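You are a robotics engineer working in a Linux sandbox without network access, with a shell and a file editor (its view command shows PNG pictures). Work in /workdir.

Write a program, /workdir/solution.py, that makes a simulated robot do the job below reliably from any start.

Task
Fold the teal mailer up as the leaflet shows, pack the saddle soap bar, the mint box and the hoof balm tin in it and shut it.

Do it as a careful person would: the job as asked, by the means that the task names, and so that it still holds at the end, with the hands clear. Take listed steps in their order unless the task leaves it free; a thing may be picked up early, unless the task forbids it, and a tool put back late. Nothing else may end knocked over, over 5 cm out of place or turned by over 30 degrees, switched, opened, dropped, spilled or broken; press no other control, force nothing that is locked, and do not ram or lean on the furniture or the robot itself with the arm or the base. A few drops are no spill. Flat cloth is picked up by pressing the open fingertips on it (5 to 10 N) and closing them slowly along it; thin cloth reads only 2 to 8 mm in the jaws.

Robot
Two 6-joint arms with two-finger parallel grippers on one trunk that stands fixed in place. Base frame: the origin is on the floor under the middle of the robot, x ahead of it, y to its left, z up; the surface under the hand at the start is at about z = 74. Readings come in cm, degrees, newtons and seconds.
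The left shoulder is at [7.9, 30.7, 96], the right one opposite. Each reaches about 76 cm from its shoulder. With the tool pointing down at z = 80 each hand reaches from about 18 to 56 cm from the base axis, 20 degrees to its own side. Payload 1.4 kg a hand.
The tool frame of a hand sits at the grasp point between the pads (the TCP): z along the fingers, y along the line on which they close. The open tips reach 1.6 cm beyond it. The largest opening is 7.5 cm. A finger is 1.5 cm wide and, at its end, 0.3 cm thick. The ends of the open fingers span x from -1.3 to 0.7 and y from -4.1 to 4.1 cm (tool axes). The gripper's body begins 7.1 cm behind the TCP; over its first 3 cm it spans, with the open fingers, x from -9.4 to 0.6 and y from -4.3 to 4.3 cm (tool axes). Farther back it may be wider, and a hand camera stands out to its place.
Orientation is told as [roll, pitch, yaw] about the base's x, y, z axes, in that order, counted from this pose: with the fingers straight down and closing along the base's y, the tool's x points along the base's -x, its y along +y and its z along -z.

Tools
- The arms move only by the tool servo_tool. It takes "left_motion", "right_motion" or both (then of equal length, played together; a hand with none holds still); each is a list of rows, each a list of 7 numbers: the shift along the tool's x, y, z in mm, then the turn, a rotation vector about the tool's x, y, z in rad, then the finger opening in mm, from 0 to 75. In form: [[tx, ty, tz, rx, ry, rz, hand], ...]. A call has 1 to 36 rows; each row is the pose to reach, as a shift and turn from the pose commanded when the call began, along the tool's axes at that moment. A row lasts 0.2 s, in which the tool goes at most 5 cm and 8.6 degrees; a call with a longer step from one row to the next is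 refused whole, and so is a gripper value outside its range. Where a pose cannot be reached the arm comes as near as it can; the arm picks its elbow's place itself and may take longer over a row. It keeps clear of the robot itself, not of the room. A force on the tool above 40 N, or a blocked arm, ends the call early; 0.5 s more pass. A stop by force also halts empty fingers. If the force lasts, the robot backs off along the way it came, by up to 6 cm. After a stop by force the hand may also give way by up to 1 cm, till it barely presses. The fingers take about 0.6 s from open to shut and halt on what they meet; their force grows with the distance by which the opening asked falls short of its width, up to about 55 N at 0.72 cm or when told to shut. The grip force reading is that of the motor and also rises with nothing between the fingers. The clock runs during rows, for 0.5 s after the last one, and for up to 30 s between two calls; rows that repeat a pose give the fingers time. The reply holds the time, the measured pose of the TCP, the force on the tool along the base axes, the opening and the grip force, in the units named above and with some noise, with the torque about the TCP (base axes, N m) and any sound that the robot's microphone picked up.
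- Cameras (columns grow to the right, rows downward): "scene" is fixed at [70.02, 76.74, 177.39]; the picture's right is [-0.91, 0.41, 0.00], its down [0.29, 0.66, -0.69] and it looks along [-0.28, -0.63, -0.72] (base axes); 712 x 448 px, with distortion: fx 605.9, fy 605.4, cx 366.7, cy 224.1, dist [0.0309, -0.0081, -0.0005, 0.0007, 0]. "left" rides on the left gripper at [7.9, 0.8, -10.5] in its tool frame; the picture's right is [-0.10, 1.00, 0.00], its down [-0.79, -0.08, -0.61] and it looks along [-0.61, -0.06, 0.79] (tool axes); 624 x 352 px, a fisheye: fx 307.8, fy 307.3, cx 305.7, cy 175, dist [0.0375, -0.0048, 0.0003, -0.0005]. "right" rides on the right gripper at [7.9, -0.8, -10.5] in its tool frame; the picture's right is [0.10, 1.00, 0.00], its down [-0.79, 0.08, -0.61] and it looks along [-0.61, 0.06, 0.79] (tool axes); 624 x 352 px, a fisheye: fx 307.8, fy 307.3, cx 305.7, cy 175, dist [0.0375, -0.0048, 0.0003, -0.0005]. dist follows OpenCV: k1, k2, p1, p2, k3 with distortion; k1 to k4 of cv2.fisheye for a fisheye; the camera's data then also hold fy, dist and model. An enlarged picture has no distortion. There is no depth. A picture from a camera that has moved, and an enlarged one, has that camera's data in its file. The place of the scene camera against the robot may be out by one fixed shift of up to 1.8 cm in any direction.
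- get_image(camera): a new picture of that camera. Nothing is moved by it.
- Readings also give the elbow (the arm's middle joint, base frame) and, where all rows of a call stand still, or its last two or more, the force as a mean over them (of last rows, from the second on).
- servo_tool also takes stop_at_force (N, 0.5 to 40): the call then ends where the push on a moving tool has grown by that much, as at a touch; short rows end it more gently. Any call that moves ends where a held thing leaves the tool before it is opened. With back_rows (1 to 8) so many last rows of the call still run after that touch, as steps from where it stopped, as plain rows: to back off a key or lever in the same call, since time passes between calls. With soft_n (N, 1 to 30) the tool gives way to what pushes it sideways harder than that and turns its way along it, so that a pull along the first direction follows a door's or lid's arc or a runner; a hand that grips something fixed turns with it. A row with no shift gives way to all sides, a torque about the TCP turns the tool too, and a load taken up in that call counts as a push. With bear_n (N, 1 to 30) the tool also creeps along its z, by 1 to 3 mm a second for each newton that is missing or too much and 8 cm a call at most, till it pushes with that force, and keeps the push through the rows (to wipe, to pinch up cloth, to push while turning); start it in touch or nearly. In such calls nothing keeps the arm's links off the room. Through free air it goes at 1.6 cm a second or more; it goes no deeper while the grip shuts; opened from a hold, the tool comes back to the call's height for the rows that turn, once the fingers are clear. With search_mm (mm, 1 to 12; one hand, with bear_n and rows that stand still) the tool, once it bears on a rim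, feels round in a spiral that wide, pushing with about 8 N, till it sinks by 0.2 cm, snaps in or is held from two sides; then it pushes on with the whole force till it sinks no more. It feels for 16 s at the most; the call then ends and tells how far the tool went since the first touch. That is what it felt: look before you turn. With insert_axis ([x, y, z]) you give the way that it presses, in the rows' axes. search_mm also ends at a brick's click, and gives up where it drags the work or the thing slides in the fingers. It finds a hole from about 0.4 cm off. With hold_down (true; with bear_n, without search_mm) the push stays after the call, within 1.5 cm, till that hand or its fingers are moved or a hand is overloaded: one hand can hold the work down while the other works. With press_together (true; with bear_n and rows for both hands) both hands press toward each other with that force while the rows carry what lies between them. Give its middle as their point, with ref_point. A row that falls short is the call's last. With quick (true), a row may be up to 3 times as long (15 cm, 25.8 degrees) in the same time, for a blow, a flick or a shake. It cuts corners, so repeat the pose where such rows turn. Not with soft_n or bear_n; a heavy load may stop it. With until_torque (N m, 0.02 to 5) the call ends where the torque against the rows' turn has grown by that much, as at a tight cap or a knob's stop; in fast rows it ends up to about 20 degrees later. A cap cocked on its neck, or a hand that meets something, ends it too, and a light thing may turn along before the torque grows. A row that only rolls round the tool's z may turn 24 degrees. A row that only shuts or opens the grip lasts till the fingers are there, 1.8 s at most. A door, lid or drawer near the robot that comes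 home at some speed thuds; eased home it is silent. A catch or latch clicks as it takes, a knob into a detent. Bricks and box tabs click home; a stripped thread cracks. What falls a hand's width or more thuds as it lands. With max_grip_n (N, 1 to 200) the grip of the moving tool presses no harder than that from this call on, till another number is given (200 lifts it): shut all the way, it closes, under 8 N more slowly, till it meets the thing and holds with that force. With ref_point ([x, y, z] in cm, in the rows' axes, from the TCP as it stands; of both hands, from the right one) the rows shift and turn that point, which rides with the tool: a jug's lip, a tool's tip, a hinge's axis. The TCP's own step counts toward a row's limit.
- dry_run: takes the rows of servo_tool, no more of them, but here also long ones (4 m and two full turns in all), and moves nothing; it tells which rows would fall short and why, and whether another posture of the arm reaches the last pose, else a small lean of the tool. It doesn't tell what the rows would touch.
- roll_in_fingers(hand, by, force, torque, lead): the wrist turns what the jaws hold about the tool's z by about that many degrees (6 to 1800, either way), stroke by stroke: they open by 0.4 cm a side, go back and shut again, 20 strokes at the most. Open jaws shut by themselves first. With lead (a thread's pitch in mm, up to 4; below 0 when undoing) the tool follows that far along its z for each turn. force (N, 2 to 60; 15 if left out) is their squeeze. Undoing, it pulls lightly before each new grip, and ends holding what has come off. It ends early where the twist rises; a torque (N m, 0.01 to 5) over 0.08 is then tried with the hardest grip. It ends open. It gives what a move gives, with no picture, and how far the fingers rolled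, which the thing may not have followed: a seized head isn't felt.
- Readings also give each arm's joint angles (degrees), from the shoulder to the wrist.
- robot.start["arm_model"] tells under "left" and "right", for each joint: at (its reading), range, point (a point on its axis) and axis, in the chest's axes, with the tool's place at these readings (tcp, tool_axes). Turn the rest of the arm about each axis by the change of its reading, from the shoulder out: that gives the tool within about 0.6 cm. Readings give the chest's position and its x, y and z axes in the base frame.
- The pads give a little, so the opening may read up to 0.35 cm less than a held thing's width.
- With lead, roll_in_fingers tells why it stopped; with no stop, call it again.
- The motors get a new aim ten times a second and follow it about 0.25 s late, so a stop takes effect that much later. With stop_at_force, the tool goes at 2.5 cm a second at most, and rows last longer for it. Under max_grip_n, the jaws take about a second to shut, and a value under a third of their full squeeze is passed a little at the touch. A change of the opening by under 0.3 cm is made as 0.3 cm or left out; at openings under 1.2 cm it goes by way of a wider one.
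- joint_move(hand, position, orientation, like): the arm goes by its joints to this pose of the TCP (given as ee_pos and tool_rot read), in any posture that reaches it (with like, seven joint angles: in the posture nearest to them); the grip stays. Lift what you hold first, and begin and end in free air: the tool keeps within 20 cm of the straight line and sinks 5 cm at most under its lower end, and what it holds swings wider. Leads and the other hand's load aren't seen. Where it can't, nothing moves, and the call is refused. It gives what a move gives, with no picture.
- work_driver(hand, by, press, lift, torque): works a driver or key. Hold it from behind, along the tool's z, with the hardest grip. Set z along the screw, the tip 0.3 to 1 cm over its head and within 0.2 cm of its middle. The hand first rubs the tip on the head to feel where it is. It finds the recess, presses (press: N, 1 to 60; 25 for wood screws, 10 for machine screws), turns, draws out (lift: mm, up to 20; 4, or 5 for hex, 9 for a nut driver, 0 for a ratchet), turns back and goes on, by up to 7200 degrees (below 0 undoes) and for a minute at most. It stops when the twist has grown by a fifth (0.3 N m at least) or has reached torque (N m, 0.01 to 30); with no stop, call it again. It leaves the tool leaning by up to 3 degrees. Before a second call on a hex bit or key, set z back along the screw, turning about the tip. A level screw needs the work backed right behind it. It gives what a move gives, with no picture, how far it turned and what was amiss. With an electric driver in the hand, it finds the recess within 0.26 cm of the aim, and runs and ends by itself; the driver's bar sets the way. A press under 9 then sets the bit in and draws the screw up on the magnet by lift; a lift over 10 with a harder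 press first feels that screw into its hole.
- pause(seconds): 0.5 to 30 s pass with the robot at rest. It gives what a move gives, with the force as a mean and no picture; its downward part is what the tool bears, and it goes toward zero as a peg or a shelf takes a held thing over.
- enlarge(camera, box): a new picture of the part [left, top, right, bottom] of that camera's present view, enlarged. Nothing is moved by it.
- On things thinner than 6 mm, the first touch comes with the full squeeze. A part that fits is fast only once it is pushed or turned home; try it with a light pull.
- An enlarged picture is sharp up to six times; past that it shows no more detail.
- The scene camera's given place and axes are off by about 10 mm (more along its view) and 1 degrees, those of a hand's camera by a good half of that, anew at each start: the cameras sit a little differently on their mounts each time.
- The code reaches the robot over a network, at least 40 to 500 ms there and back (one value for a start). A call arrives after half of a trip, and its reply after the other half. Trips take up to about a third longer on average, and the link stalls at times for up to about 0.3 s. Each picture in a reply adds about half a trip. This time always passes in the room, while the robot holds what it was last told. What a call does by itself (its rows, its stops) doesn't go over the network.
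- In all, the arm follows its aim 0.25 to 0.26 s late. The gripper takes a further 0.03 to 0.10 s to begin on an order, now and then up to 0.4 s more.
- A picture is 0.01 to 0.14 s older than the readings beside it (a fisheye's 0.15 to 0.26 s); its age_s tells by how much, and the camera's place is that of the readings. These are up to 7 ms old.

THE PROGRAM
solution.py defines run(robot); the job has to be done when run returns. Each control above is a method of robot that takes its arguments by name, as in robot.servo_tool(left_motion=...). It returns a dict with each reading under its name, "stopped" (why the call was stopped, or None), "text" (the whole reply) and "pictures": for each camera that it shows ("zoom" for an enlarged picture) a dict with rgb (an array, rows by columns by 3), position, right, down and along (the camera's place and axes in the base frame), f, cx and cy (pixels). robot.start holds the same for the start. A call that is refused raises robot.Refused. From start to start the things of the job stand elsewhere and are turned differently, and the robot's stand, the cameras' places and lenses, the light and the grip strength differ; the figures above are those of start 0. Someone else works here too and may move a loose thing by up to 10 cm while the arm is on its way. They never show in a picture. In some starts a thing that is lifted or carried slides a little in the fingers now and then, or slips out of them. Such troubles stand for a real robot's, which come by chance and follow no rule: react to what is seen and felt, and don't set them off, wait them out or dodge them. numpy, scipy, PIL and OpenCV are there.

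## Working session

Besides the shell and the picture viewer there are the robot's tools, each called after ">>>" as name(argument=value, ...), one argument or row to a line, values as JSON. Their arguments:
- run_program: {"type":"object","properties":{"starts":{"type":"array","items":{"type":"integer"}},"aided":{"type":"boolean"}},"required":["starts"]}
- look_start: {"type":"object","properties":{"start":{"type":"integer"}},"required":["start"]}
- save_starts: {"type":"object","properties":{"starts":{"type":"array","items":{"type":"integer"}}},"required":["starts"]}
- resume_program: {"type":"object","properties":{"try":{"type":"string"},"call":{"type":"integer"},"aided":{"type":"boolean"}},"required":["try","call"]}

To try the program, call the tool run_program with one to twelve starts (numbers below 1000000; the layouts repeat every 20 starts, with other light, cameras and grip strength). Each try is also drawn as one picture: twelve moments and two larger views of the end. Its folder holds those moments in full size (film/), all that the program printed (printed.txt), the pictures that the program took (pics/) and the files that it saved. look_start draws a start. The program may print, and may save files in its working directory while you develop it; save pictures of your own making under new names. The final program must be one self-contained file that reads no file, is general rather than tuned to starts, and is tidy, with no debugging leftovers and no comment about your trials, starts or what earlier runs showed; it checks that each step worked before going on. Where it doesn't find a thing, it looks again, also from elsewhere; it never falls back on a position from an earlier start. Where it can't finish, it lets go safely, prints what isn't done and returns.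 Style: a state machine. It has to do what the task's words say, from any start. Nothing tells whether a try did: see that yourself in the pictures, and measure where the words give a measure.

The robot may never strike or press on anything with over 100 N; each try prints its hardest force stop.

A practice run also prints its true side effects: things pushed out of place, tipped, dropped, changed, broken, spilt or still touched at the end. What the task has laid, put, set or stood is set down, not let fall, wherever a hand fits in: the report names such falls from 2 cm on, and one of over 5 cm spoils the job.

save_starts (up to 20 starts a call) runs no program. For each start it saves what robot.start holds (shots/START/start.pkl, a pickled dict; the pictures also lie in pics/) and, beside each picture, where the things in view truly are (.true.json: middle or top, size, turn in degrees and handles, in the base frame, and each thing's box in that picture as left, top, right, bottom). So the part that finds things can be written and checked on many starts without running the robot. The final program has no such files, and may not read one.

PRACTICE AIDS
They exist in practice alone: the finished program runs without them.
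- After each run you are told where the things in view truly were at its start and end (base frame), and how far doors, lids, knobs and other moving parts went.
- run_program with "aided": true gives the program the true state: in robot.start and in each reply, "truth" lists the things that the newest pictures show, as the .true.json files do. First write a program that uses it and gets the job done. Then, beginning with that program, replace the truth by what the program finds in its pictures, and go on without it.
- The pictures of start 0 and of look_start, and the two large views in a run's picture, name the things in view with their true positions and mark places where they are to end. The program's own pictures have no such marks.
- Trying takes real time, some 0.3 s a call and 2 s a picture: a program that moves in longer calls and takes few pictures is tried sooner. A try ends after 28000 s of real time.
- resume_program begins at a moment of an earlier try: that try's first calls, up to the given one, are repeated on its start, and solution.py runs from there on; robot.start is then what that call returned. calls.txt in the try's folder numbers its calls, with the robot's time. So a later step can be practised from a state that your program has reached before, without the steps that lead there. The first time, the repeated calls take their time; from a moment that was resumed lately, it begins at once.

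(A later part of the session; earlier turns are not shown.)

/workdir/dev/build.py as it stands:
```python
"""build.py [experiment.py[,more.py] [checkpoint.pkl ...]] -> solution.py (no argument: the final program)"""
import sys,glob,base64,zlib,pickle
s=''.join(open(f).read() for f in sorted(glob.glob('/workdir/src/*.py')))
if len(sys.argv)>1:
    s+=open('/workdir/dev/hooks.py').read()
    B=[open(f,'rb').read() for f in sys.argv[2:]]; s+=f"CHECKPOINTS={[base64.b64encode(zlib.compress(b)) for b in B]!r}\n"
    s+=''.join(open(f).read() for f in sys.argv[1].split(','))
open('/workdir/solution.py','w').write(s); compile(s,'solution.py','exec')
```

```bash
cd /workdir && export OMP_NUM_THREADS=1 && cat dev/w.py && python3 dev/build.py dev/w.py,dev/o.py && wc -l solution.py && cat src/d_moves.py
```

```text
import io
STOP=None; SNAP=False; TRACE=(); FIRST=None; COUNT=None
def dumps(obj):
    class P(pickle.Pickler):
        def persistent_id(s,o):
            if isinstance(o,Spy): return 'robot'
            if isinstance(o,type) and globals().get(o.__name__) is o: return o.__name__
    f=io.BytesIO(); P(f).dump(obj); return f.getvalue()
def loads(b,robot=None):
    class U(pickle.Unpickler):
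        def persistent_load(s,n): return robot if n=='robot' else globals()[n]
    return U(io.BytesIO(b)).load()
def pack_view(v): return dict(hand=v.hand,picture=dict(rgb=cv2.imencode('.png',v.rgb)[1],f=v.focal[0],fy=v.focal[1],cx=v.centre[0],cy=v.centre[1],dist=v.lens[:-1][::-1]),q=v.q,lead=v.lead,pose=(v.eye,v.axes))
def brief(m,seen=None): return f"M({m['x']:.1f},{m['y']:.1f},{m['yaw']:.0f}) "+' '.join(f"{abbr(k)}{'=' if seen is None or k in seen else '~'}{m[k]:.0f}" for k in NAMES[1:] if abs(m[k])>2.5)
class Dev(Job):
    off={k:0 for k in PLACE}; state=()
    @property
    def spy(s): return s.rig.robot
    def record(s,kind,views,**more):
        pickle.dump(dict(kind=kind,state=s.state,n=s.spy.n,views=[pack_view(v) for v in views],truth=s.spy.truth,seen=s.seen(views),off=s.off,mailer=s.mailer and s.mailer.values,**more),open(f'rec_{s.spy.n:03d}_{kind}.pkl','wb'))
    def seen(s,views): return {n for v in views for n in getattr(v,'names',())}
    def aided(s): return 'teal mailer' in s.spy.truth
    def fit_arms(s,blank,views):
        s.record('cal',views,blank=blank.values,arms={h:(a.errors,a.seat) for h,a in s.rig.hands.items()}); m=super().fit_arms(blank,views)
        if s.aided(): t=s.spy.mailer(); s.off={k:m[k]-t[k] for k in PLACE}
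        print('  cal',len(s.sessions[-1][1]),'of',len(views),brief(m),'off',np.array(list(s.off.values()))); return m
    def survey(s):
        super().survey(); print('  places',brief(s.plan.first),brief(s.plan.work),s.lead)
    def measure(s,views):
        s.record('look',views); m=super().measure(views); err=''
        if s.aided():
            t=s.spy.mailer(); seen={SHORT.get(n[12:]) for n in s.seen(views)}
            err=f"| {np.array([m[k]-t[k]-s.off[k] for k in PLACE])} "+' '.join(f'{abbr(k)}{m[k]-t[k]:+.0f}' for k in NAMES[1:] if k in seen and abs(m[k]-t[k])>5)
        print(f'  saw a{s.agreement:.2f}',brief(m),err); return m
    def find(s,item,views,boxed=False):
        s.record('find'+item.name[0],views,item=item.name,level=TABLE+CARD*boxed); t=s.spy.truth.get(item.name) if item.name in s.seen(views) else None
        spot=super().find(item,views,boxed)
        print('  find',item.name.split()[-2],spot and f'{(s.mailer.local(spot.centre) if boxed else spot.centre)[:2]} {spot.heading:.0f} f{spot.fit:.2f}',*(('err',spot.centre[:2]-t['centre'][:2]) if t and spot else ())); return spot
    def attempt(s,state):
        if STOP and state[0] in STOP: print('stop before',state); raise SystemExit
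        s.done=getattr(s,'done',0)+1
        if COUNT and s.done>COUNT: raise SystemExit
        s.state=state; print(f'{s.spy.n} t{s.spy.time:.0f}',*state); super().attempt(state)
        s.keep()
    def keep(s):
        for _,views in s.sessions:
            for v in views: [v.__dict__.pop(k,0) for k in list(v.__dict__) if getattr(v.__dict__[k],'size',0)>1000]
        s.rig.reply={k:v for k,v in s.rig.reply.items() if k not in('pictures','truth')}
        open(f'ck_{s.spy.n:03d}.pkl','wb').write(pickle.dumps(dict(n=s.spy.n,time=s.spy.time,job=dumps(s),truth=s.spy.truth,scene={k:v for k,v in s.spy.scene.items() if k!='rgb'})))
_view=Rig.view
def view(rig,hand,picture=None):
    v=_view(rig,hand,picture); v.names=list(getattr(rig.robot,'new',())); return v
Rig.view=view
_move=Rig.move
def move(rig,paths,**o):
    f=sys._getframe(1); names=[]
    while f: names.append((f.f_code.co_name,f.f_lineno)); f=f.f_back
    names=[n for n in names if n[0] not in('go','move')]; hit=[n for n in names if n[0] in TRACE]
    try: _move(rig,paths,**o)
    finally:
        if hit:
            m=JOB.mailer; n=rig.robot.n
            for h in HANDS:
                p,w=rig.at(h),rig.hands[h].pose; k=vec(SIDE[h],1,1)
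                if h in paths or np.abs(p.tip-w.tip).max()>.6: print(f"    {n} {names[0][0]} {h[0]}{'' if h in paths else '(idle)'} tip={(m.local(p.tip)*k).round(1)} e={((p.tip-w.tip)@m.R*k).round(1)} dR={(logrot(p.R@w.R.T)@m.R).round(0)} g={p.gap:.2f}")
            if SNAP: zoom(rig.robot,m)
Rig.move=move
def zoom(spy,m,at=(0,3,5),half=17):
    c=spy.scene; d=m.world(at)-c['position']; z=d@c['along']; u=c['cx']+c['f']*(d@c['right'])/z; v=c['cy']+c['f']*(d@c['down'])/z; r=half*c['f']/z
    spy.enlarge(camera='scene',box=[int(b) for b in (max(0,u-r*1.5),max(0,v-r),min(712,u+r*1.5),min(448,v+r))])
def begin(robot):
    if not CHECKPOINTS: return Dev(Spy(robot))
    D=[pickle.loads(zlib.decompress(base64.b64decode(c))) for c in CHECKPOINTS]; J=[(d,loads(d['job'],Spy(robot,d['n']))) for d in D]
    d,job=min(J,key=lambda j:abs(j[1].rig.reply['time']-robot.start['time'])); spy=job.rig.robot; spy.scene=d['scene']
    if spy.truth or 'truth' in robot.start: spy.truth=d['truth']
    job.done=0; job.tries.clear(); return job
@logged
def run(robot):
    global JOB
    JOB=job=begin(robot)
    try:
        if FIRST: FIRST(job)
        job.run(); print(f'end {job.spy.n} t{job.spy.time:.0f}')
    except SystemExit: pass
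2019 solution.py


# ---------------------------------------------------------------- strokes

NO_PUSH = np.zeros(3)
OUTER_PAD = vec(0, -3.75, 1.6)
CORNER = vec(0.7, 0, 1.6)
SQUARE = Mailer({'x': 38.5, 'y': 0, 'yaw': -90})
STRADDLE = tool(90, (-30, 0))
SET_TIME = 7        # s for which a crease is held bent, so that it springs back less


def swing(out, up, angle):
    """A flap's direction and its normal, once it is turned by angle from out toward up."""
    return cosd(angle) * out + sind(angle) * up, cosd(angle) * up - sind(angle) * out


def steps(first, last, step):
    return np.linspace(first, last, 1 + int(np.ceil(abs(last - first) / step)))


class Moves:
    """The strokes that fold the card. Their poses are told in the mailer's frame as for the right hand,
    by the place of the tool's point that does the work, and are mirrored for the left hand."""

    def __init__(self, rig, mailer):
        self.rig, self.mailer = rig, mailer

    def placed(self, hand, pose, mailer=None):
        mailer, side = mailer or self.mailer, SIDE[hand]
        mirror, at = vec(side, 1, 1), pose.at * vec(1, side, 1)
        R = mailer.R @ (mirror[:, None] * pose.R * vec(1, side, 1))
        return Pose(mailer.world(mirror * pose.tip) - R @ (at - TIP), R, pose.gap, mailer.R @ (mirror * pose.push), at)

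    def go(self, hand, *poses, **options):
        self.rig.move({hand: [self.placed(hand, pose) for pose in poses]}, **options)

    def where(self, hand):
        pose = self.rig.at(hand)
        return self.mailer.local(pose.tip + pose.R @ (self.rig.hands[hand].pose.at - TIP)) * vec(SIDE[hand], 1, 1)

    def shut(self, hand, force=200):
        """Shuts the jaws where they are and gives the width that they hold."""
        self.rig.move({hand: [self.rig.hands[hand].pose._replace(gap=0)]}, speed=4, rest=3, max_grip_n=force)
        return self.rig.at(hand).gap

    def pinch(self, hand, what):
        """Shuts the jaws on one layer of card, once the hand has got to where it was sent."""
        if np.linalg.norm(self.rig.at(hand).tip - self.rig.hands[hand].pose.tip) > 1.8 or not 0.05 < self.shut(hand) < 0.7:
            raise Setback(f'the {what} is not in the fingers')

    def hold(self, hand, x, y, force=22, above=5, lean=(-38, 0), brace=0.0):
        """Presses the fingertips on card that lies flat; brace is the share that pushes toward the other hand."""
        def pose(z, push=0):
            return Pose(vec(x, y, z), tool(90, lean), 0, -push * vec(brace, 0, 1))

        self.go(hand, pose(above))
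        self.go(hand, pose(1.2), pose(0.4), pose(0.4, force), speed=1.2, rest=1)

    def clasp(self, hand, x=4.0, force=18, height=1.8, opening=5.5):
        """Pinches the front wall, which holds it upright, and presses the mailer down by it."""
        def pose(away, gap, push=0):
            return Pose(vec(x, -HALF_DEPTH, height) - away * STRADDLE[:, 2], STRADDLE, gap, -push * EZ)

        self.go(hand, pose(9, opening))
        self.go(hand, pose(0, opening), pose(0, 2), speed=1.2)
        self.pinch(hand, 'front wall')
        self.go(hand, pose(0, 0, force), rest=1)

    def tilt(self, hand, angle=5):
        """Rolls the clasped mailer toward this hand, so that its far side flap lifts; gives the pose before."""
        before, turn = self.rig.hands[hand].pose, rot(self.mailer.R[:, 1], SIDE[hand] * angle)
        pivot = self.mailer.world(SIDE[hand] * HALF_WIDTH * EX)
        self.rig.move({hand: [before._replace(push=NO_PUSH), Pose(pivot + turn @ (before.tip - pivot), turn @ before.R)]},
                      turn=2, rest=1)
        return before

    def unclasp(self, hand):
        pose = self.rig.hands[hand].pose._replace(push=NO_PUSH)
        free = pose._replace(gap=5)
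        self.rig.move({hand: [pose, free, free, free._replace(tip=free.tip - 9 * free.R[:, 2])]}, speed=1.5)

    def let_go(self, hand, rise=5):
        pose = self.rig.hands[hand].pose._replace(push=NO_PUSH)
        self.rig.move({hand: [pose, pose._replace(tip=pose.tip + rise * EZ)]})

    def drag(self, goal, spots):
        """Slides the mailer to goal under both hands' fingertips, each on the handiest of the spots on its side."""
        way = [self.mailer.toward(goal, part) for part in np.linspace(0, 1, 5)]

        def press(hand, spot, mailer, z=CARD, force=0, pull=NO_PUSH):
            R = self.placed(hand, Pose(EX, tool(80, (-24, 4))), SQUARE).R
            return Pose(mailer.world(vec(SIDE[hand] * spot[0], spot[1], z)), R, 0, pull - force * EZ)

        def handiness(hand, spot):
            poses = [press(hand, spot, mailer) for mailer in way]
            return min(self.rig.hands[hand].ease(*poses), 25, *(2 * (-SIDE[hand] * pose.tip[1]) + 10 for pose in poses))

        chosen = {hand: max(spots, key=lambda spot: handiness(hand, spot)) for hand in HANDS}

        def run(*stages, **options):
            self.rig.move({hand: [press(hand, spot, *stage) for stage in stages] for hand, spot in chosen.items()},
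                          **options)

        def pulled(hand, spot):
            pull = 2.5 * unit(press(hand, spot, way[-1]).tip - press(hand, spot, way[0]).tip)
            return [press(hand, spot, mailer, CARD, 5, pull) for mailer in way] + [press(hand, spot, way[-1], CARD, 3)]

        run((way[0], 14), (way[0], 4), speed=3)
        run((way[0], 1.2), (way[0], CARD), (way[0], CARD, 5), speed=1, rest=1)
        self.rig.move({hand: pulled(hand, spot) for hand, spot in chosen.items()}, speed=0.7, turn=2, rest=2)
        self.mailer = way[-1]
        run((way[-1], CARD), (way[-1], 12), speed=2)

    def drag_by_wall(self, hand, goal):
        """Slides the mailer to goal by its front wall."""
        self.clasp(hand, force=2, height=3, opening=4)
        held = self.rig.hands[hand].pose
        tip, R = self.mailer.local(held.tip), self.mailer.R.T @ held.R
        way = [self.mailer.toward(goal, part) for part in np.linspace(0, 1, 5)]
        self.rig.move({hand: [held._replace(tip=mailer.world(tip), R=mailer.R @ R) for mailer in way]},
                      speed=0.7, turn=2, rest=2)
        self.mailer = way[-1]
        self.unclasp(hand)

    def scoop(self, hand, hinge, length, lean, peak, press=10):
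        """Presses a pad against a flat flap's cut edge and carries that edge up along its arc."""
        def pose(place, push=NO_PUSH):
            return Pose(place, tool(0, lean), 3.5, push, TIP - 1.75 * EY)

        def arc(angle):
            push = -press * swing(EX, EZ, angle / 2)[0] + min(angle / 6, 1.5) * EZ
            return pose(hinge + length * swing(EX, EZ, angle)[0], push)

        landing = hinge + (length + 0.7) * EX
        self.go(hand, pose(landing + 3 * EZ))
        self.go(hand, pose(landing + EZ), pose(landing + 0.2 * EZ), pose(landing + 0.2 * EZ, -3 * EZ),
                speed=0.6, rest=2)
        hinge = hinge + self.where(hand)[2] * EZ
        self.go(hand, pose(arc(0).tip, -2 * EX - 3 * EZ), pose(arc(0).tip, -press * EX - 3 * EZ), arc(0), speed=0.3)
        for angle in steps(16, peak + 26, 5):
            self.go(hand, arc(angle), speed=0.3, rest=1)
            out, _, up = self.where(hand) - hinge
            if up > length * sind(peak) or np.hypot(out, up) < length - 2:
                break
        self.go(hand, pose(arc(peak).tip), pose(landing + 0.7 * EX + up * EZ), speed=1)
        return np.hypot(out, up) > length - 2

    def scoop_wing(self, hand):
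        return self.scoop(hand, vec(WING_HINGE, 17.2, 0), WING_END - WING_HINGE, (-10, 15), 24)

    @staticmethod
    def shovel(hinge, angle, push=0.0, x=6.8):
        """The lower pad under the lid, which is raised by angle about the crease at Y = hinge."""
        along, normal = swing(EY, EZ, angle)
        R = rot(EX, angle / 3) @ rot(EZ, -12) @ tool(0, (-70 - min(angle / 6, 5), 0))
        return Pose(vec(x, hinge, 0.3) + (13.3 - hinge) * along, R, 7.5, push * normal, OUTER_PAD)

    def slide_under_lid(self, hand):
        start, end = self.shovel(0, 0, x=14.5), self.shovel(0, 0, x=6.5)
        self.go(hand, Pose(vec(18, 13, 6), tool(0, (-35, 15)), 7.5), start._replace(tip=start.tip + vec(1, 0, 4)))
        self.go(hand, start, start._replace(push=-EZ), speed=1, rest=1)
        self.go(hand, end._replace(push=-EZ - 2 * EX), speed=0.7, rest=1)

    def tip_base(self, hand):
        """With the front wall held down, raises all the rest and so breaks the front crease."""
        self.go(hand, *(self.shovel(-HALF_DEPTH, angle, min(angle / 4, 2)) for angle in steps(0, 56, 4)),
                speed=1.4, rest=2)
        self.go(hand, *(self.shovel(-HALF_DEPTH, angle) for angle in steps(56, 0, 7)), speed=2.4)

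    def raise_back_wall(self, hand):
        self.go(hand, *(self.shovel(HALF_DEPTH, angle, min(angle / 2, 3.5)) for angle in steps(0, 74, 5)),
                speed=0.8, rest=2)
        self.go(hand, *(self.shovel(HALF_DEPTH, angle) for angle in steps(70, 25, 15)),
                self.shovel(HALF_DEPTH, 25, x=17), speed=1.8)

    def bend_back_wall(self, hand, press=15):
        """Takes the raised lid in the jaws and carries it forward and down, upright as it is. That sets the
        back wall upright and leaves the lid leaning back, out of the way."""
        def pose(wall, lid, gap, push=NO_PUSH, away=0.0):
            R = rot(EX, max(lid, 70) - 90) @ tool(90, (-64, 0))
            foot, up = vec(6.8, HALF_DEPTH, CARD / 2), swing(EY, EZ, wall)[0]
            tip = foot + HEIGHT * up + 3.7 * swing(EY, EZ, lid)[0] + max(gap - CARD, 0) / 2 * R[:, 1] - away * R[:, 2]
            return Pose(foot + 4 * up, R, gap, push, TIP + R.T @ (foot + 4 * up - tip))

        def carry(wall, force):
            return pose(wall, 75, 0, force * swing(EY, EZ, wall + 15)[1])

        start = min(self.mailer['back'] + self.mailer['lid'] / 4, 76) - 16
        self.go(hand, self.shovel(HALF_DEPTH, start, x=17))
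        self.go(hand, self.shovel(HALF_DEPTH, start), speed=1.5)
        self.go(hand, *(self.shovel(HALF_DEPTH, angle, 2.5) for angle in steps(start + 6, 76, 6)), speed=1, rest=1)
        self.go(hand, pose(82, 82, 7.5, -EY), pose(82, 82, 2, -EY), speed=1.2, rest=1)
        self.pinch(hand, 'lid')
        self.go(hand, *(carry(wall, 7) for wall in steps(95, 140, 7)), carry(148, press), speed=0.5, rest=1)
        self.rig.wait(SET_TIME)
        self.go(hand, *(carry(wall, 0) for wall in steps(145, 100, 15)), speed=1)
        self.go(hand, pose(100, 75, 1)._replace(gap=7.5), rest=1)
        self.go(hand, pose(100, 82, 1, away=9)._replace(gap=7.5), speed=2)

    def right_back_wall(self, hand):
        """Pushes the back wall upright again after the ears have tipped it out."""
        def pose(angle, push=0.0, away=0.0):
            along, normal = swing(EY, EZ, angle)
            place = vec(7.5 + away, HALF_DEPTH, CARD / 2) + 4 * along - 0.8 * normal
            return Pose(place, tool(0, (-70, 0)), 0, push * normal)

        start = self.mailer['back'] - 15
        self.go(hand, pose(start, 0, 9), pose(start))
        self.go(hand, pose(85, 1), pose(99, 2), speed=0.8, rest=2)
        self.go(hand, pose(70), pose(70, 0, 9), speed=1.5)

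    def bend_front_wall(self, hand, press=12):
        """Takes the raised edge on the finger's side, then bends the wall over with the tip till it has set."""
        hinge, rest = vec(3, -HALF_DEPTH, CARD / 2), min(self.mailer['front'], 70)

        def pose(angle, push=5.2):
            along, normal = swing(-EY, EZ, angle)
            if angle < 80:
                place, push = hinge + (FRONT_END - HALF_DEPTH) * along - vec(0, 0.65, 2), 0.6 * push * EY
            else:
                place = hinge + 4.6 * along - np.interp(angle, (100, 150), (0.5, 0.25)) * normal
                push = push * swing(-EY, EZ, angle - 10)[1]
            return Pose(np.maximum(place, vec(-99, -99, 0.3)), tool(90, (-38, 8)), 0, push)

        first, last = pose(rest, 0), pose(72, 0)
        self.go(hand, first._replace(tip=first.tip + vec(0, -1.2, 3)), first._replace(tip=first.tip - 1.2 * EY),
                speed=1.2, rest=1)
        self.go(hand, first, *map(pose, steps(rest, 140, 6)), speed=0.7, rest=2)
        self.go(hand, pose(149, press), speed=0.7)
        self.rig.wait(SET_TIME)
        self.go(hand, *(pose(angle, 0) for angle in steps(146, 72, 12)), last._replace(tip=last.tip + 6 * EZ),
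                speed=1.2)

    def fold_ear(self, hand, wall):
        """Circles the ear's hinge with the fingertip, low down, where the push tips the wall least."""
        back = 1 if wall == 'back' else -1
        up, inward = swing(back * EY, EZ, self.mailer[wall])
        hinge = vec(EAR_HINGE, back * HALF_DEPTH, CARD / 2) + 2.0 * up
        rest = min(self.mailer[f'{hand} {wall} ear'], 40)

        def pose(angle, push=0.0, away=0.0):
            along, normal = swing(EX, inward, angle)
            R = rot(EZ, -np.interp(angle, (40, 130), (0, 20 + 20 * back))) @ tool(0, (-61, 0))
            return Pose(hinge + 3.2 * along - 0.6 * normal - away * R[:, 2], R, 0, push * normal)

        behind = pose(rest - 35)
        behind = behind._replace(tip=behind.tip + (min(rest, 0) / 25 - 0.6 - 0.6 * back) * inward)
        self.go(hand, behind._replace(tip=behind.tip - 7 * behind.R[:, 2]))
        self.go(hand, behind, speed=1.5, rest=1)
        self.go(hand, *(pose(angle, 1.6) for angle in steps(rest - 10, 160 + 8 * back, 12)), speed=0.8)
        self.rig.wait(SET_TIME / 2)
        self.go(hand, *map(pose, steps(150, 65, 20)), pose(65, 0, 8), speed=1.5)

    @staticmethod
    def side_wall(outer, inner, reach):
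        """The point on the inner wall's underside at reach from its hinge, and the way into the card there,
        with the outer wall at the angle outer and the inner one at the angle inner to the table."""
        along, normal = swing(EX, EZ, inner)
        corner = (vec(HALF_WIDTH, 0, CARD / 2) + (TOP_HINGE - HALF_WIDTH) * swing(EX, EZ, outer)[0]
                  + (INNER_HINGE - TOP_HINGE) * swing(EX, EZ, max(0.72 * outer + 0.28 * inner, min(inner - 50, 180)))[0])
        return corner + reach * along - CARD / 2 * normal, normal

    def raise_side(self, hand):
        """Slides the lower finger under the side flap while the other hand tilts the mailer, and stands it up."""
        def pose(outer, inner, push=0.0, away=0.0):
            place, normal = self.side_wall(outer, inner, 2.5)
            R = rot(EY, 68) @ tool(0, (0, 20))
            return Pose(np.maximum(place + vec(away, 0, 0), vec(-99, -99, 0.5)), R, 7.5, push * normal, OUTER_PAD)

        start = pose(0, 0, away=5)
        self.go(hand, start._replace(tip=start.tip + 4 * EZ))
        self.go(hand, start, speed=1.2)
        level = self.tilt(OTHER[hand])
        self.go(hand, pose(0, 0), speed=1, rest=1)
        self.rig.move({OTHER[hand]: [level._replace(push=NO_PUSH), level]})
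        self.go(hand, *(pose(angle, 1.1 * angle, min(angle / 10, 1.2)) for angle in steps(5, 90, 8)), speed=1.1, rest=2)
        self.go(hand, pose(90, 120, 1.5), speed=1.1, rest=2)
        self.go(hand, pose(90, 100), pose(70, 80), pose(45, 55), pose(45, 55, away=5), speed=2)

    def roll_side(self, hand):
        """One fingertip leads the inner wall over and down while the other holds the outer wall up."""
        def pose(outer, inner, load=1.0, away=0.0):
            place = self.side_wall(outer, inner, np.interp(inner, (130, 170, 215, 240), (2.2, 1.5, 1.5, 2.3)))[0]
            lean = min((270 - inner) / 2, 60)
            gap = (HALF_WIDTH + CARD / 2 - place[0]) / cosd(lean) if inner >= 150 else 3.4
            push = vec(np.interp(inner, (85, 115, 150, 180), (-1.3, -3.3, -1.8, 0.7)), 0,
                       np.interp(inner, (100, 120, 155, 225, 245), (0, -1.7, -5.5, -6, 0)))
            return Pose(place + away * EX, rot(EY, lean) @ tool(0, (0, 20)), gap, load * push, TIP + gap / 2 * EY)

        self.go(hand, pose(48, 60, 0, 4), rest=1)
        self.go(hand, pose(48, 60, 0), pose(70, 85), pose(89, 110), speed=1.2, rest=2)
        self.go(hand, *(pose(90, inner) for inner in steps(118, 235, 8)), speed=0.6, turn=4, rest=1)
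        return self.where(hand)[0] < EAR_HINGE - 0.6

    def pinch_side(self, inner, lean, reach=4.6, squeeze=0.0, press=0.0):
        """The side wall between the fingers, with the inner fingertip low and the outer finger on its ridge."""
        place, across = self.side_wall(90, inner, reach)[0], swing(EX, EZ, lean)[0]
        ridge = vec(HALF_WIDTH + CARD / 2, 0, HEIGHT + CARD / 2)
        gap = max((ridge - place) @ across, (ridge - place)[0] / cosd(lean))
        return Pose(place + gap / 2 * across, rot(EY, -lean) @ tool(0, (0, 20)), gap - squeeze, -press * EZ)

    def lock_side(self, hand, press=11, lean=16):
        """Lifts the inner wall's tab along the floor as the jaws close, then draws it down into its slot.
        Tells whether it clicked; the hand stays, and holds the mailer by this wall."""
        clicks = self.rig.clicks
        self.go(hand, self.pinch_side(238, -8, 3), self.pinch_side(240, 5, 4), self.pinch_side(243, lean),
                speed=0.6, turn=4, rest=1)
        self.go(hand, self.pinch_side(250, lean), *(self.pinch_side(inner, lean, squeeze=0.2, press=3) for inner in (258, 270)),
                speed=0.4, rest=2)
        self.go(hand, self.pinch_side(270, 0, squeeze=press / 55, press=press), turn=3, rest=4)
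        return self.rig.clicks > clicks

    def straddle_side(self, hand):
        pose = self.pinch_side(238, -8, 3)
        self.go(hand, pose._replace(tip=pose.tip + 7 * EZ), rest=1)
        self.go(hand, pose, speed=1.2)

    def on_lid(self, x, reach, ahead=0.0):
        """The point at reach from the lid's hinge and so far ahead of its inner face."""
        up, inward = swing(EY, EZ, self.mailer['back'] + self.mailer['lid'])
        hinge = vec(x, HALF_DEPTH, CARD / 2) + HEIGHT * swing(EY, EZ, self.mailer['back'])[0]
        return hinge + reach * up + ahead * inward

    def lid_turn(self, more=0.0):
        """The turn from an upright lid to the lid as it leans."""
        return rot(EX, self.mailer['back'] + self.mailer['lid'] - 90 + more)

    def clasp_lid(self, hand, slope=80):
        """Takes the open lid between the fingers from the side, bends it upright and holds it at slope."""
        def pose(angle, gap, ahead=0.0, push=0.0, away=0.0):
            R = rot(EX, max(angle, slope) - 90) @ tool(90, (-66, 0))
            along, normal = swing(EY, EZ, angle)
            return Pose(self.on_lid(6.6, 0) + 5.2 * along + ahead * normal - away * R[:, 2], R, gap, push * normal)

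        start = min(self.mailer['back'] + self.mailer['lid'], slope)
        self.go(hand, pose(start, 7.5, away=10))
        self.go(hand, pose(start, 7.5), speed=1.5)
        self.go(hand, *(pose(angle, 4, 1.8, 2.5) for angle in steps(start, slope + 8, 8)), pose(slope, 2), speed=1)
        self.pinch(hand, 'lid')
        self.go(hand, *(pose(angle, 0, 0, 3.5) for angle in steps(slope + 8, 108, 7)), speed=0.6, turn=4, rest=5)
        self.go(hand, pose(95, 0), pose(slope, 0), speed=0.8, turn=4)
        self.mailer = self.mailer.but({'lid': slope - self.mailer['back']})

    def circle(self, hand, pose, hinge, axis, angle, peak, force, **options):
        """Leads a flap round its hinge along pose(angle, push). Each step starts from where the flap is felt
        to be, and the push grows where it lags. Gives the angle that it reached."""
        for _ in range(12):
            goal = min(angle + 30, peak + 4)
            self.go(hand, pose((angle + goal) / 2, force), pose(goal, force), speed=1.2, turn=6, rest=1, **options)
            wanted, found = (np.cross(axis, place - hinge) for place in (pose(goal, force).tip, self.where(hand)))
            lag = np.degrees(np.arctan2(np.cross(found, wanted) @ axis, found @ wanted))
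            angle, force = goal - lag, np.clip(force + 0.13 * lag, 1, 13)
            if angle > peak - 5:
                break
        return angle

    def fold_tuck(self, hand, peak=132):
        """From above, the fingertip leads the tuck flap over and down. The other hand holds the lid,
        which still gives a little."""
        hinge, slope = self.on_lid(0.5, LID_LENGTH), self.mailer['back'] + self.mailer['lid']

        def pose(angle, load=1.0, rise=0.0):
            along, normal = swing(EY, EZ, slope + angle)
            give = load * np.interp(angle, (0, 30, 100, 135), (0, -1, -1, -0.5))
            place = hinge + 4.4 * along - np.interp(angle, (20, 90), (0.45, 0.15)) * normal + vec(0, give, rise)
            R = (rot(EX, np.interp(angle, (0, 70, 100, 135), (16, 8, 15, 32)))
                 @ tool(90, (np.interp(angle, (60, 120), (-46, -25)), 0)))
            push = np.interp(angle, (70, 110), (5.5, 4.4)) * swing(EY, EZ, slope + min(angle, 40 + 0.6 * angle))[1]
            return Pose(place, R, 0, load * push, CORNER)

        rest = min(self.mailer['tuck'], 60)
        self.go(hand, pose(rest - 25, 0, 3))
        self.go(hand, pose(rest - 25, 0), speed=1.2, rest=1)
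        self.go(hand, *map(pose, steps(rest - 5, peak, 9)), speed=0.35, turn=4)
        self.rig.wait(SET_TIME)
        self.go(hand, *(pose(angle, 0) for angle in steps(peak - 10, 65, 15)), pose(65, 0, 3), speed=1.5)

    def fold_wing(self, hand, give, peak):
        """Circles the wing's hinge with the fingertip; at the end the lid gives way by so much."""
        turn = self.lid_turn()

        def pose(angle, push=0.0, away=0.0):
            along, normal = swing(EX, -turn[:, 1], angle)
            R = rot(turn[:, 2], -np.interp(angle, (40, 130), (8, 42))) @ tool(0, (-72, 0))
            place = self.on_lid(WING_HINGE, 5.2, -np.interp(angle, (110, 160), (0, give))) + 4 * along - 0.15 * normal
            return Pose(place - away * R[:, 2], R, 0, push * normal, CORNER)

        rest = min(self.mailer[f'{hand} wing'], 50)
        self.go(hand, pose(rest - 30, away=7))
        self.go(hand, pose(rest - 30), speed=1.5, rest=1)
        self.circle(hand, pose, self.on_lid(WING_HINGE, 5.2), -turn[:, 2], rest - 5, peak, 2.2)
        self.rig.wait(SET_TIME / 2)
        self.go(hand, *map(pose, steps(peak - 10, 65, 20)), pose(65, 0, 8), speed=1.5)

    @staticmethod
    def on_closing_lid(opening, back_from_edge=0.0):
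        """A point on the lid's middle line, with the lid at that angle above the rim."""
        return vec(0.5, HALF_DEPTH, HEIGHT + CARD / 2) + (LID_LENGTH - back_from_edge) * swing(-EY, EZ, opening)[0]

    def opening(self):
        """The lid's angle above the rim."""
        return 180 - self.mailer['back'] - self.mailer['lid']

    def take_lid(self, hand):
        """One fingertip bends the tuck flap well in and draws the lid over; then the jaws pinch the two."""
        def pose(opening, tuck, gap, push=NO_PUSH, rise=0.0):
            opening = min(opening, self.opening())
            along, normal = swing(EY, EZ, 180 - opening + tuck)
            place = self.on_closing_lid(opening) + 3.4 * along - 0.15 * normal + rise * EZ
            R = rot(EX, np.interp(opening, (35, 60, 70, 100), (25, 0, 0, 8))) @ tool(90, (-35, 0))
            return Pose(place, R, gap, push, CORNER + gap / 2 * EY)

        tuck = self.mailer['tuck']
        self.go(hand, pose(180, tuck, 6, rise=3))
        self.go(hand, pose(180, tuck, 6, rise=0.6), pose(180, tuck, 6, -1.5 * EZ), speed=0.8, rest=1)
        self.go(hand, pose(92, 103, 5.5, -3 * EZ), pose(80, 118, 5, vec(0, 0.5, -4)),
                pose(64, 124, 3.7, vec(0, 0.5, -4.5)), speed=0.4, rest=1)
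        self.go(hand, pose(63, 134, 2.8, -4.5 * EZ), speed=0.3, rest=2)

    def pressing_lid(self, opening, force, lean=-8, gap=5):
        """The rear finger on the lid."""
        place = self.on_closing_lid(opening, 3.3) + 0.15 * EZ
        return Pose(place, rot(EX, lean) @ tool(90, (-35, 0)), gap, -force * EZ, CORNER - gap / 2 * EY)

    def lower_lid(self, hand):
        """Carries the pinched tuck flap in behind the front wall, and leaves the lid under the rear finger."""
        def pinch(opening):
            R = rot(EX, 65 - opening) @ tool(90, (-35, 0))
            place = self.on_closing_lid(opening) + 3.15 * swing(EY, EZ, -opening - 23)[0]
            return Pose(place, R, 2.8, -4.5 * EZ, CORNER)

        self.go(hand, *map(pinch, steps(min(self.opening(), 60), 24, 6)), speed=0.4, turn=2.5, rest=1)
        self.go(hand, self.pressing_lid(23, 4, 36, 3.4), self.pressing_lid(21, 4, 15, 4.5), self.pressing_lid(17, 4),
                speed=0.5, turn=4)

    def press_lid(self, hand, force):
        self.go(hand, self.pressing_lid(8, 5), self.pressing_lid(0, 8), self.pressing_lid(0, force), speed=0.4)
        self.rig.wait(SET_TIME)
        self.let_go(hand)
```

```bash
cd /workdir && cat src/a_base.py src/c_rig.py src/e_items.py
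```

```text
"""Folds the teal mailer, packs the soap, the mint box and the tin in it and shuts it.

Lengths are in cm, angles in degrees, forces in N. The mailer's frame has its origin on the table
under the middle of the base, X to the right, Y toward the lid and Z up.
"""
import re
from collections import Counter, namedtuple

import cv2
import numpy as np
from scipy.optimize import least_squares
from scipy.spatial import KDTree
from scipy.spatial.transform import Rotation

TABLE = 74.0
HANDS = ('left', 'right')
SIDE = {'left': -1, 'right': 1}
OTHER = {'left': 'right', 'right': 'left'}
EX, EY, EZ = np.eye(3)


class Setback(Exception):
    """A step did not work out; it may be tried again after a new look."""


# ---------------------------------------------------------------- geometry

def vec(*values):
    return np.array(values, float)


def unit(v):
    return np.asarray(v, float) / (np.linalg.norm(v, axis=-1, keepdims=True) + 1e-12)


def sind(angle):
    return np.sin(np.radians(angle))


def cosd(angle):
    return np.cos(np.radians(angle))


def wrap(angle, period=360):
    return (angle + period / 2) % period - period / 2


def rotvec(v):
    return Rotation.from_rotvec(v, degrees=True).as_matrix()


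def logrot(R):
    return Rotation.from_matrix(R).as_rotvec(degrees=True)


def rot(axis, angle):
    return rotvec(np.multiply.outer(angle, axis))


DOWN = np.diag([-1.0, 1.0, -1.0])


def tool(yaw=0.0, lean=(0.0, 0.0)):
    """Attitude in the mailer's frame. At yaw 0 the camera is at the front and the fingers close
    along X; lean tells by how many degrees the tips then point toward X and Y."""
    return rotvec([lean[1], -lean[0], 0]) @ rot(EZ, yaw + 90) @ DOWN


# ---------------------------------------------------------------- arms

JOINT_LOW = vec(-148, -88, 2, -88, 2, -118)
JOINT_HIGH = vec(173, 118, 175, 88, 178, 118)
STIFFNESS = np.radians(vec(80, 80, 80, 10, 10, 10))     # N m per degree
DEAD_BAND = vec(0.38, 1.15, 0.87, 0.85, 0.9, 0.9)       # by so much friction holds a joint back
DROOP = vec(0, 0.1, 0.14, 0.1, 0, 0)
BACKLASH = vec(0.2, 0.12, 0.06, 0.1, 0.1, 0.08)
UPPER_ARM, FOREARM, WRIST_LINK, HAND_LINK = 26.4, vec(24.5, 0, 6), 7.4, vec(4.4, 0, 16.63)
LINK_MASSES = vec(1.3, 1.0, 0.45, 0.4, 0.6)
FLANGE = np.array([[0, 0, 1.0], [0, 1, 0], [-1, 0, 0]])
TIP = vec(0, 0, 1.6)
HULL = np.array([(x, y, z, 0.3) for x in (-9.4, 0.6) for y in (-4.3, 4.3) for z in (-7.1, -10.1)]
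                + [(7.9, 0, -10.5, 2.9), (-4.4, 0, -13, 3.1), (-4.4, 0, -16.6, 3.5)])      # balls: x, y, z, radius

Chain = namedtuple('Chain', 'tcp R origins axes')


def arm_base(side):
    return vec(6, -30 * side, 96)


def forward(side, q):
    """The tool's pose and each joint's origin and axis for angles q (..., 6)."""
    q1, q2, q3, q4, q5, q6 = np.moveaxis(np.asarray(q, float), -1, 0)
    R1 = rot(EZ, side * q1)
    R3 = R1 @ rot(EY, q2 + q3 - 90)
    R4 = R3 @ rot(EY, q4)
    R5 = R4 @ rot(EZ, -side * (q5 - 90))
    R = R5 @ rot(EX, side * q6) @ FLANGE
    shoulder = arm_base(side) + 2 * R1[..., 0]
    elbow = shoulder + UPPER_ARM * (R1 @ rot(EY, q2))[..., 2]
    knuckle = elbow + R3 @ FOREARM
    wrist = knuckle + WRIST_LINK * R4[..., 0]
    origins = [shoulder - 2 * R1[..., 0], shoulder, elbow, knuckle, wrist, wrist]
    axes = [side * R1[..., 2], R1[..., 1], R1[..., 1], R1[..., 1], -side * R4[..., 2], side * R5[..., 0]]
    return Chain(wrist + R @ HAND_LINK, R, np.stack(origins, -2), np.stack(axes, -2))


def inverse(side, tcp, R):
    """Joint angles for a pose of the tool, and their least distance from a limit (below 0: out of reach)."""
    wrist = tcp - R @ HAND_LINK - arm_base(side)
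    swing = np.degrees(np.arctan2(wrist[1], wrist[0]))
    pitch, yaw, roll = Rotation.from_matrix(rot(EZ, -swing) @ R @ FLANGE.T).as_euler('YZX', degrees=True)
    out = np.hypot(*wrist[:2]) - 2 - WRIST_LINK * cosd(pitch)
    up = wrist[2] + WRIST_LINK * sind(pitch)
    span, fore = np.hypot(out, up), np.linalg.norm(FOREARM)

    def corner(a, b, c):
        return np.degrees(np.arccos(np.clip((a * a + b * b - c * c) / (2 * a * b), -1, 1)))

    q2 = 90 - np.degrees(np.arctan2(up, out)) - corner(UPPER_ARM, span, fore)
    q3 = 180 - corner(UPPER_ARM, fore, span) + np.degrees(np.arctan2(FOREARM[2], FOREARM[0]))
    q = vec(side * swing, q2, q3, pitch - q2 - q3 + 90, 90 - side * yaw, side * roll)
    return q, min((q - JOINT_LOW).min(), (JOINT_HIGH - q).min(), 4 * (UPPER_ARM + fore - span - 0.5))


def trunk_clearance(side, q, gap):
    """How far the hand, its camera and its wrist keep from the platform and the arms' columns."""
    chain = forward(side, q)
    hull = np.vstack([HULL, [(0, y * (gap / 2 + 0.3), 1.6, 0.3) for y in (-1, 1)]])
    balls = np.vstack([chain.tcp + hull[:, :3] @ chain.R.T, chain.origins[4] - 5.8 * side * chain.axes[4]])
    platform = np.linalg.norm(np.maximum(np.abs(balls - vec(0, 0, 80)) - vec(17.3, 43, 5), 0), axis=1)
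    beside = np.hypot(balls[:, 0] - 6, np.abs(balls[:, 1]) - 30) - 6.5
    column = np.hypot(np.maximum(beside, 0), np.maximum(balls[:, 2] - 98, 0))
    return (np.minimum(platform, column) - np.r_[hull[:, 3], 3.7]).min()


def joint_torques(chain, point, force):
    """N m at each joint for a force at a point."""
    return (chain.axes * np.cross(point - chain.origins, force)).sum(-1) / 100


def weight_torques(chain):
    _, shoulder, elbow, knuckle, wrist, _ = chain.origins
    centres = [(shoulder + elbow) / 2, (elbow + knuckle) / 2, knuckle, wrist, wrist + 8 * chain.R[:, 2]]
    return sum(joint_torques(chain, centre, -9.81 * mass * EZ) * (np.arange(6) <= last)
               for centre, mass, last in zip(centres, LINK_MASSES, (1, 2, 2, 3, 5)))


class Arm:
    """What lies between an arm's readings and its true pose: joint offsets, sag and the camera's seat."""

    PRIOR = np.r_[np.zeros(6), 0, 0.1, 0.3, 0.3, 0.3, 0, np.zeros(6)]
    SPREAD = np.r_[1, 1, 1.5, 3, 3, 3, 1e-3, 0.15, 0.3, 0.5, 0.5, 1e-3, 0.4, 0.4, 0.4, 0.7, 0.7, 0.7]

    def __init__(self, hand, start):
        self.side = SIDE[hand]
        self.errors = self.PRIOR.copy()
        chain, picture = forward(self.side, read_joints(start, hand)), start['pictures'][hand]
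        self.seat = chain.R.T @ (picture['position'] - chain.tcp), chain.R.T @ picture_axes(picture)

    def deviation(self, q, lead):
        sag = self.errors[6:12] * weight_torques(forward(self.side, q))
        return self.errors[:6] + sag - BACKLASH * lead / DEAD_BAND

    def camera(self, q_true):
        chain = forward(self.side, q_true)
        position, axes = self.seat[0] + self.errors[12:15], self.seat[1] @ rotvec(self.errors[15:])
        return chain.tcp + chain.R @ position, chain.R @ axes


def read_joints(reply, hand):
    return np.array(reply[hand + '_joint angles'], float)[[0, 1, 3, 4, 5, 6]]


def picture_axes(picture):
    return Rotation.from_matrix(np.stack([picture[k] for k in ('right', 'down', 'along')], 1)).as_matrix()




# ---------------------------------------------------------------- motion

Pose = namedtuple('Pose', 'tip R gap push at', defaults=(0.0, np.zeros(3), TIP))
Pose.__doc__ = """Place of the point between the fingertips, attitude, opening, and the push on the work
with the point of the tool where it acts."""

ROW_SHIFT, ROW_TURN, ROWS_IN_CALL = 4.8, 8.2, 36


def between(a, b, part):
    R = rotvec(part * logrot(b.R @ a.R.T)) @ a.R
    return Pose(a.tip + part * (b.tip - a.tip), R, *(x + part * (y - x) for x, y in zip(a[2:], b[2:])))


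def turn_between(a, b):
    return np.linalg.norm(logrot(a @ b.T))


def read_pose(reply, hand, gap):
    R = Rotation.from_euler('xyz', reply[hand + '_tool_rot'], degrees=True).as_matrix() @ DOWN
    return Pose(vec(*reply[hand + '_ee_pos']), R, gap)


class Hand(Arm):
    """Turns wanted poses and pushes into aims for the soft, sticky joints."""

    def __init__(self, hand, start):
        super().__init__(hand, start)
        self.name = hand
        self.take_over(start, min(start[hand + '_finger_gap'], 7.5))

    def take_over(self, reply, gap):
        """Goes on from where the arm is read to be, as at the start and after a stop."""
        self.aim, self.lead = read_pose(reply, self.name, gap), np.zeros(6)
        self.recalibrated(reply)

    def recalibrated(self, reply):
        self.pose = self.measured(reply)._replace(gap=self.aim.gap)
        self.q = self.joints(self.pose)[0]

    def measured(self, reply):
        q = read_joints(reply, self.name)
        chain = forward(self.side, q + self.deviation(q, self.lead))
        return Pose(chain.tcp + chain.R @ TIP, chain.R, reply[self.name + '_finger_gap'])

    def joints(self, pose):
        return inverse(self.side, pose.tip - pose.R @ TIP, pose.R)

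    def ease(self, *poses):
        """How easily all these poses are taken up; below 0, one is out of reach or too near the trunk."""
        solutions = [(*self.joints(pose), pose.gap) for pose in poses]
        return min(min(margin - 4, 5 * (trunk_clearance(self.side, q, gap) - 0.7)) for q, margin, gap in solutions)

    def sweep(self, pose):
        """A path to the pose that turns each joint evenly, and so stays within its range."""
        chains = forward(self.side, np.linspace(self.q, self.joints(pose)[0], 9)[1:-1])
        gaps = np.linspace(self.pose.gap, pose.gap, 9)[1:-1]
        return [Pose(tcp + R @ TIP, R, gap) for tcp, R, gap in zip(chains.tcp, chains.R, gaps)] + [pose]

    def aim_at(self, pose):
        """The pose of the TCP to ask for, so that the tool takes up this pose and pushes as it tells."""
        q = self.joints(pose)[0]
        self.lead = np.clip(self.lead + 6 * (q - self.q), -DEAD_BAND, DEAD_BAND)
        self.q, self.pose = q, pose
        chain = forward(self.side, q)
        give = joint_torques(chain, chain.tcp + chain.R @ pose.at, pose.push) / STIFFNESS
        q = np.clip(q - self.deviation(q, self.lead) + self.lead - DROOP + give, JOINT_LOW, JOINT_HIGH)
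        return Pose(*forward(self.side, q)[:2], pose.gap)

    def row(self, aim):
        shift, turn = self.aim.R.T @ (aim.tip - self.aim.tip), logrot(self.aim.R.T @ aim.R)
        return [*map(float, np.r_[10 * shift, np.radians(turn), np.clip(10 * aim.gap, 0, 75)])]


class Rig:
    """Both arms and their cameras."""

    def __init__(self, robot):
        self.robot, self.reply = robot, robot.start
        self.hands = {hand: Hand(hand, robot.start) for hand in HANDS}
        self.clicks, self.laden, self.adrift = 0, None, False

    def move(self, paths, speed=2.5, turn=5.0, rest=0, **options):
        """Takes each hand through its poses, in straight lines and in step with the other hand.
        speed and turn are per row of 0.2 s; rest rows at the end let the arm catch up."""
        legs = max(map(len, paths.values()))
        paths = {hand: [self.hands[hand].pose, *path] + path[-1:] * (legs - len(path)) for hand, path in paths.items()}
        steps = {hand: [] for hand in paths}
        for leg in range(legs):
            ends = {hand: path[leg:leg + 2] for hand, path in paths.items()}
            count = int(np.ceil(max(max(np.linalg.norm(b.tip - a.tip) / speed, turn_between(a.R, b.R) / turn,
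                                        np.linalg.norm(b.push - a.push) / 2.5, abs(b.gap - a.gap) / speed / 2, 0.5)
                                    for a, b in ends.values())))
            for hand, (a, b) in ends.items():
                steps[hand] += [between(a, b, (i + 1) / count) for i in range(count)]
        self.play({hand: poses + poses[-1:] * rest for hand, poses in steps.items()}, **options)

    def play(self, steps, **options):
        if any(self.hands[hand].joints(pose)[1] < -1 for hand, poses in steps.items() for pose in poses):
            raise Setback('a pose is out of reach')
        aims = [{hand: self.hands[hand].aim_at(pose) for hand, pose in zip(steps, poses)}
                for poses in zip(*steps.values())]
        while aims:
            aims = self.send(aims, options)

    def send(self, aims, options):
        """Sends as many of the aims as fit into one call and gives those that are still to go."""
        before = {hand: arm.aim for hand, arm in self.hands.items()}
        rows, last = [], before
        for aim in aims:
            count = 1 + int(max(max(np.linalg.norm(pose.tip - last[hand].tip) / ROW_SHIFT,
                                    turn_between(pose.R, last[hand].R) / ROW_TURN) for hand, pose in aim.items()))
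            rows += [{hand: between(last[hand], pose, (i + 1) / count) for hand, pose in aim.items()}
                     for i in range(count)]
            last = aim
        sent = rows[:ROWS_IN_CALL]
        self.note(self.robot.servo_tool(**options, **{hand + '_motion': [self.hands[hand].row(row[hand]) for row in sent]
                                                      for hand in sent[0]}))
        for hand, aim in sent[-1].items():
            self.hands[hand].aim = aim
        trouble = self.reply['stopped'] or ('short by' in self.reply['text'] and 'an arm fell short')
        if not trouble:
            return rows[ROWS_IN_CALL:]
        self.adrift = not self.reply['stopped']
        row = re.search(r'row (\d+)', trouble)
        if row and 'left the tool' in trouble and not self.laden:
            for hand, arm in self.hands.items():
                arm.aim = read_pose(self.reply, hand, arm.aim.gap)
            return [{**before, **aim} for aim in rows[min(int(row[1]), len(sent)) - 1:]]
        for arm in self.hands.values():
            arm.take_over(self.reply, arm.aim.gap)
        raise Setback(trouble)

    def note(self, reply):
        self.reply = reply
        self.clicks += 'click' in reply['text'].lower()

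    def regain(self):
        """After a row fell short the commanded pose is unknown; a move by joints sets it anew."""
        for hand, arm in self.hands.items():
            orientation = Rotation.from_matrix(arm.aim.R @ DOWN).as_euler('xyz', degrees=True)
            self.note(self.robot.joint_move(hand=hand, position=arm.aim.tip.tolist(), orientation=orientation.tolist(),
                                            like=self.reply[hand + '_joint angles']))
        self.adrift = False

    def wait(self, seconds=0.5):
        self.note(self.robot.pause(seconds=seconds))

    def at(self, hand):
        return self.hands[hand].measured(self.reply)

    def view(self, hand, picture=None):
        picture = picture or self.robot.get_image(camera=hand)['pictures'][hand]
        arm = self.hands[hand]
        R = picture_axes(picture) @ arm.seat[1].T
        q = inverse(arm.side, picture['position'] - R @ arm.seat[0], R)[0]
        return View(hand, picture, q, arm.lead, arm.camera(q + arm.deviation(q, arm.lead)))


# ---------------------------------------------------------------- carrying

GRIP_FORCE = 10
GRIP_HEIGHT = 0.6       # of the fingertips above what the thing lies on
LEANS = (12, 20, 28, 35)
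Grasp = namedtuple('Grasp', 'hand heading lean')


def over(centre, heading, lean, height, gap, back=0.0):
    """The pose at a thing that lies along heading, with the tips leaning that way; back is along the fingers."""
    R = rot(EZ, heading - 90) @ tool(0, (0, lean))
    return Pose(vec(*centre[:2], TABLE + height) - back * R[:, 2], R, gap)


def bearing(hand, point):
    """The direction from the arm's foot to the point."""
    x, y, _ = (point - arm_base(SIDE[hand])).T
    return np.degrees(np.arctan2(y, x))


def hand_for(point):
    return 'left' if point[1] > 0 else 'right'


def footprint(item, centre, heading):
    """Points round the rim of a thing that lies there."""
    rim = np.array([(x, y, 0) for x in (-0.5, 0, 0.5) for y in (-0.5, 0.5)]) * vec(item.length, item.width, 0)
    return centre[..., None, :] + rim @ rot(EZ, -heading)


def card_clearance(mailer, poses):
    """How far the gripper's body and its camera keep from the mailer in these poses."""
    rim = mailer.place(RIM_PANEL[::4], RIM_POINT[::4])
    balls = np.array([pose.tip + (HULL[:, :3] - TIP) @ pose.R.T for pose in poses])
    return (np.linalg.norm(balls[..., None, :] - rim, axis=-1).min(-1) - HULL[:, 3]).min()


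class Carrier:
    """Takes the loose things up, carries them and sets them down."""

    def __init__(self, rig):
        self.rig = rig

    def travel(self, hand, pose, height):
        """Goes to the pose by way of the point above it at that height."""
        high = pose._replace(tip=vec(*pose.tip[:2], max(TABLE + height, pose.tip[2])))
        self.rig.move({hand: self.rig.hands[hand].sweep(high) + [pose]}, speed=3.5, turn=7, rest=4)

    def plan_grasp(self, item, spot, mailer, leans):
        hand = hand_for(spot.centre)
        outward = bearing(hand, spot.centre)
        headings = outward + np.arange(-90, 91, 30) if item.length == item.width else spot.heading + vec(0, 180)

        def merit(grasp):
            poses = [over(spot.centre, *grasp[1:], GRIP_HEIGHT + rise, 7.5, back) for rise, back in ((0, 0), (0, 8), (4, 0), (5, 8))]
            ease = min(self.rig.hands[hand].ease(*poses), 4 * (card_clearance(mailer, poses) - 1))
            return min(ease, 12) - grasp.lean / 10 - abs(wrap(grasp.heading - outward)) / 90 if ease > 0 else -np.inf

        best = max((Grasp(hand, heading, lean) for heading in headings for lean in leans), key=merit)
        return best if np.isfinite(merit(best)) else None

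    def hover(self, grasp, spot):
        self.travel(grasp.hand, over(spot.centre, *grasp[1:], GRIP_HEIGHT, 7.5, 8), 13)

    def reach_round(self, grasp, spot):
        self.rig.move({grasp.hand: [over(spot.centre, *grasp[1:], GRIP_HEIGHT, 7.5, back) for back in (3, 0)]},
                      speed=1.4, rest=3)

    def back_off(self, hand):
        pose = self.rig.hands[hand].pose
        self.rig.move({hand: [pose._replace(tip=pose.tip + 7 * EZ)]}, rest=3)

    def take(self, item, grasp, spot):
        """Grips the thing and lifts it a little."""
        def pose(gap, rise=0.0):
            return over(spot.centre, *grasp[1:], GRIP_HEIGHT + rise, gap)

        self.rig.move({grasp.hand: [pose(item.width + 2.2)]}, speed=1.4)
        self.rig.move({grasp.hand: [pose(0)]}, speed=4, rest=3, max_grip_n=GRIP_FORCE)
        self.rig.laden = grasp.hand
        self.check_hold(item, grasp.hand)
        self.rig.move({grasp.hand: [pose(0, 2)]}, speed=1.2)
        self.check_hold(item, grasp.hand)

    def check_hold(self, item, hand):
        if not -0.7 < self.rig.at(hand).gap - item.width < 0.5:
            raise Setback(f'the {item.name} is not in the fingers')

    def set_down(self, item, grasp, centre, floor=0.0, slide=NO_PUSH):
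        """Lowers the thing at centre, slides it on by so much, and lets go."""
        def pose(gap, rise=0.0, back=0.0, slid=1):
            return over(centre + slid * slide, *grasp[1:], floor + GRIP_HEIGHT + rise, gap, back)

        self.check_hold(item, grasp.hand)
        self.rig.move({grasp.hand: [pose(0, 2.5, slid=0), pose(0, 0.7, slid=0), pose(0, 0.4), pose(0),
                                    pose(0)._replace(push=-1.5 * EZ)]}, speed=1, rest=2)
        self.rig.laden = None
        self.rig.move({grasp.hand: [pose(item.width + 0.9)]}, speed=4, rest=3)
        self.rig.move({grasp.hand: [pose(item.width + 0.9, 2.5), pose(item.width + 0.9, 2.5, 6)]}, speed=1.5, rest=4)

    def put_aside(self, hand):
        """Lowers what the hand may still hold till it lies on something, and lets go."""
        pose = self.rig.hands[hand].pose
        self.rig.laden = None
        if self.rig.at(hand).gap > 1:
            self.rig.move({hand: [pose._replace(tip=vec(*pose.tip[:2], TABLE + GRIP_HEIGHT))]}, speed=1, rest=2)

    def fetch(self, item, spot, goal, mailer):
        """Slides a thing that can't be gripped where it lies toward goal, under a fingertip."""
        hand, way = hand_for(spot.centre), goal - spot.centre
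        start = vec(*spot.centre[:2], TABLE + item.height)
        way = unit(way * vec(1, 1, 0)) * min(np.linalg.norm(way), 12)

        def poses(R):
            return [Pose(start + 5 * EZ, R), Pose(start + EZ, R), Pose(start, R, 0, -4 * EZ),
                    *(Pose(start + part * way, R, 0, 1.5 * unit(way) - 4 * EZ) for part in (0.05, 1)),
                    Pose(start + way, R), Pose(start + way + 6 * EZ, R)]

        R = max((rot(EZ, bearing(hand, start) - 90) @ tool(yaw, (0, lean))
                 for lean in (15, 30, 0, 45, -15) for yaw in (0, 60, -60, 90, -90)),
                key=lambda R: min(self.rig.hands[hand].ease(*poses(R)), 4 * (card_clearance(mailer, poses(R)) - 1), 12))
        self.travel(hand, poses(R)[0], 13)
        self.rig.move({hand: poses(R)[1:]}, speed=0.8)
        return spot._replace(centre=spot.centre + way)
```

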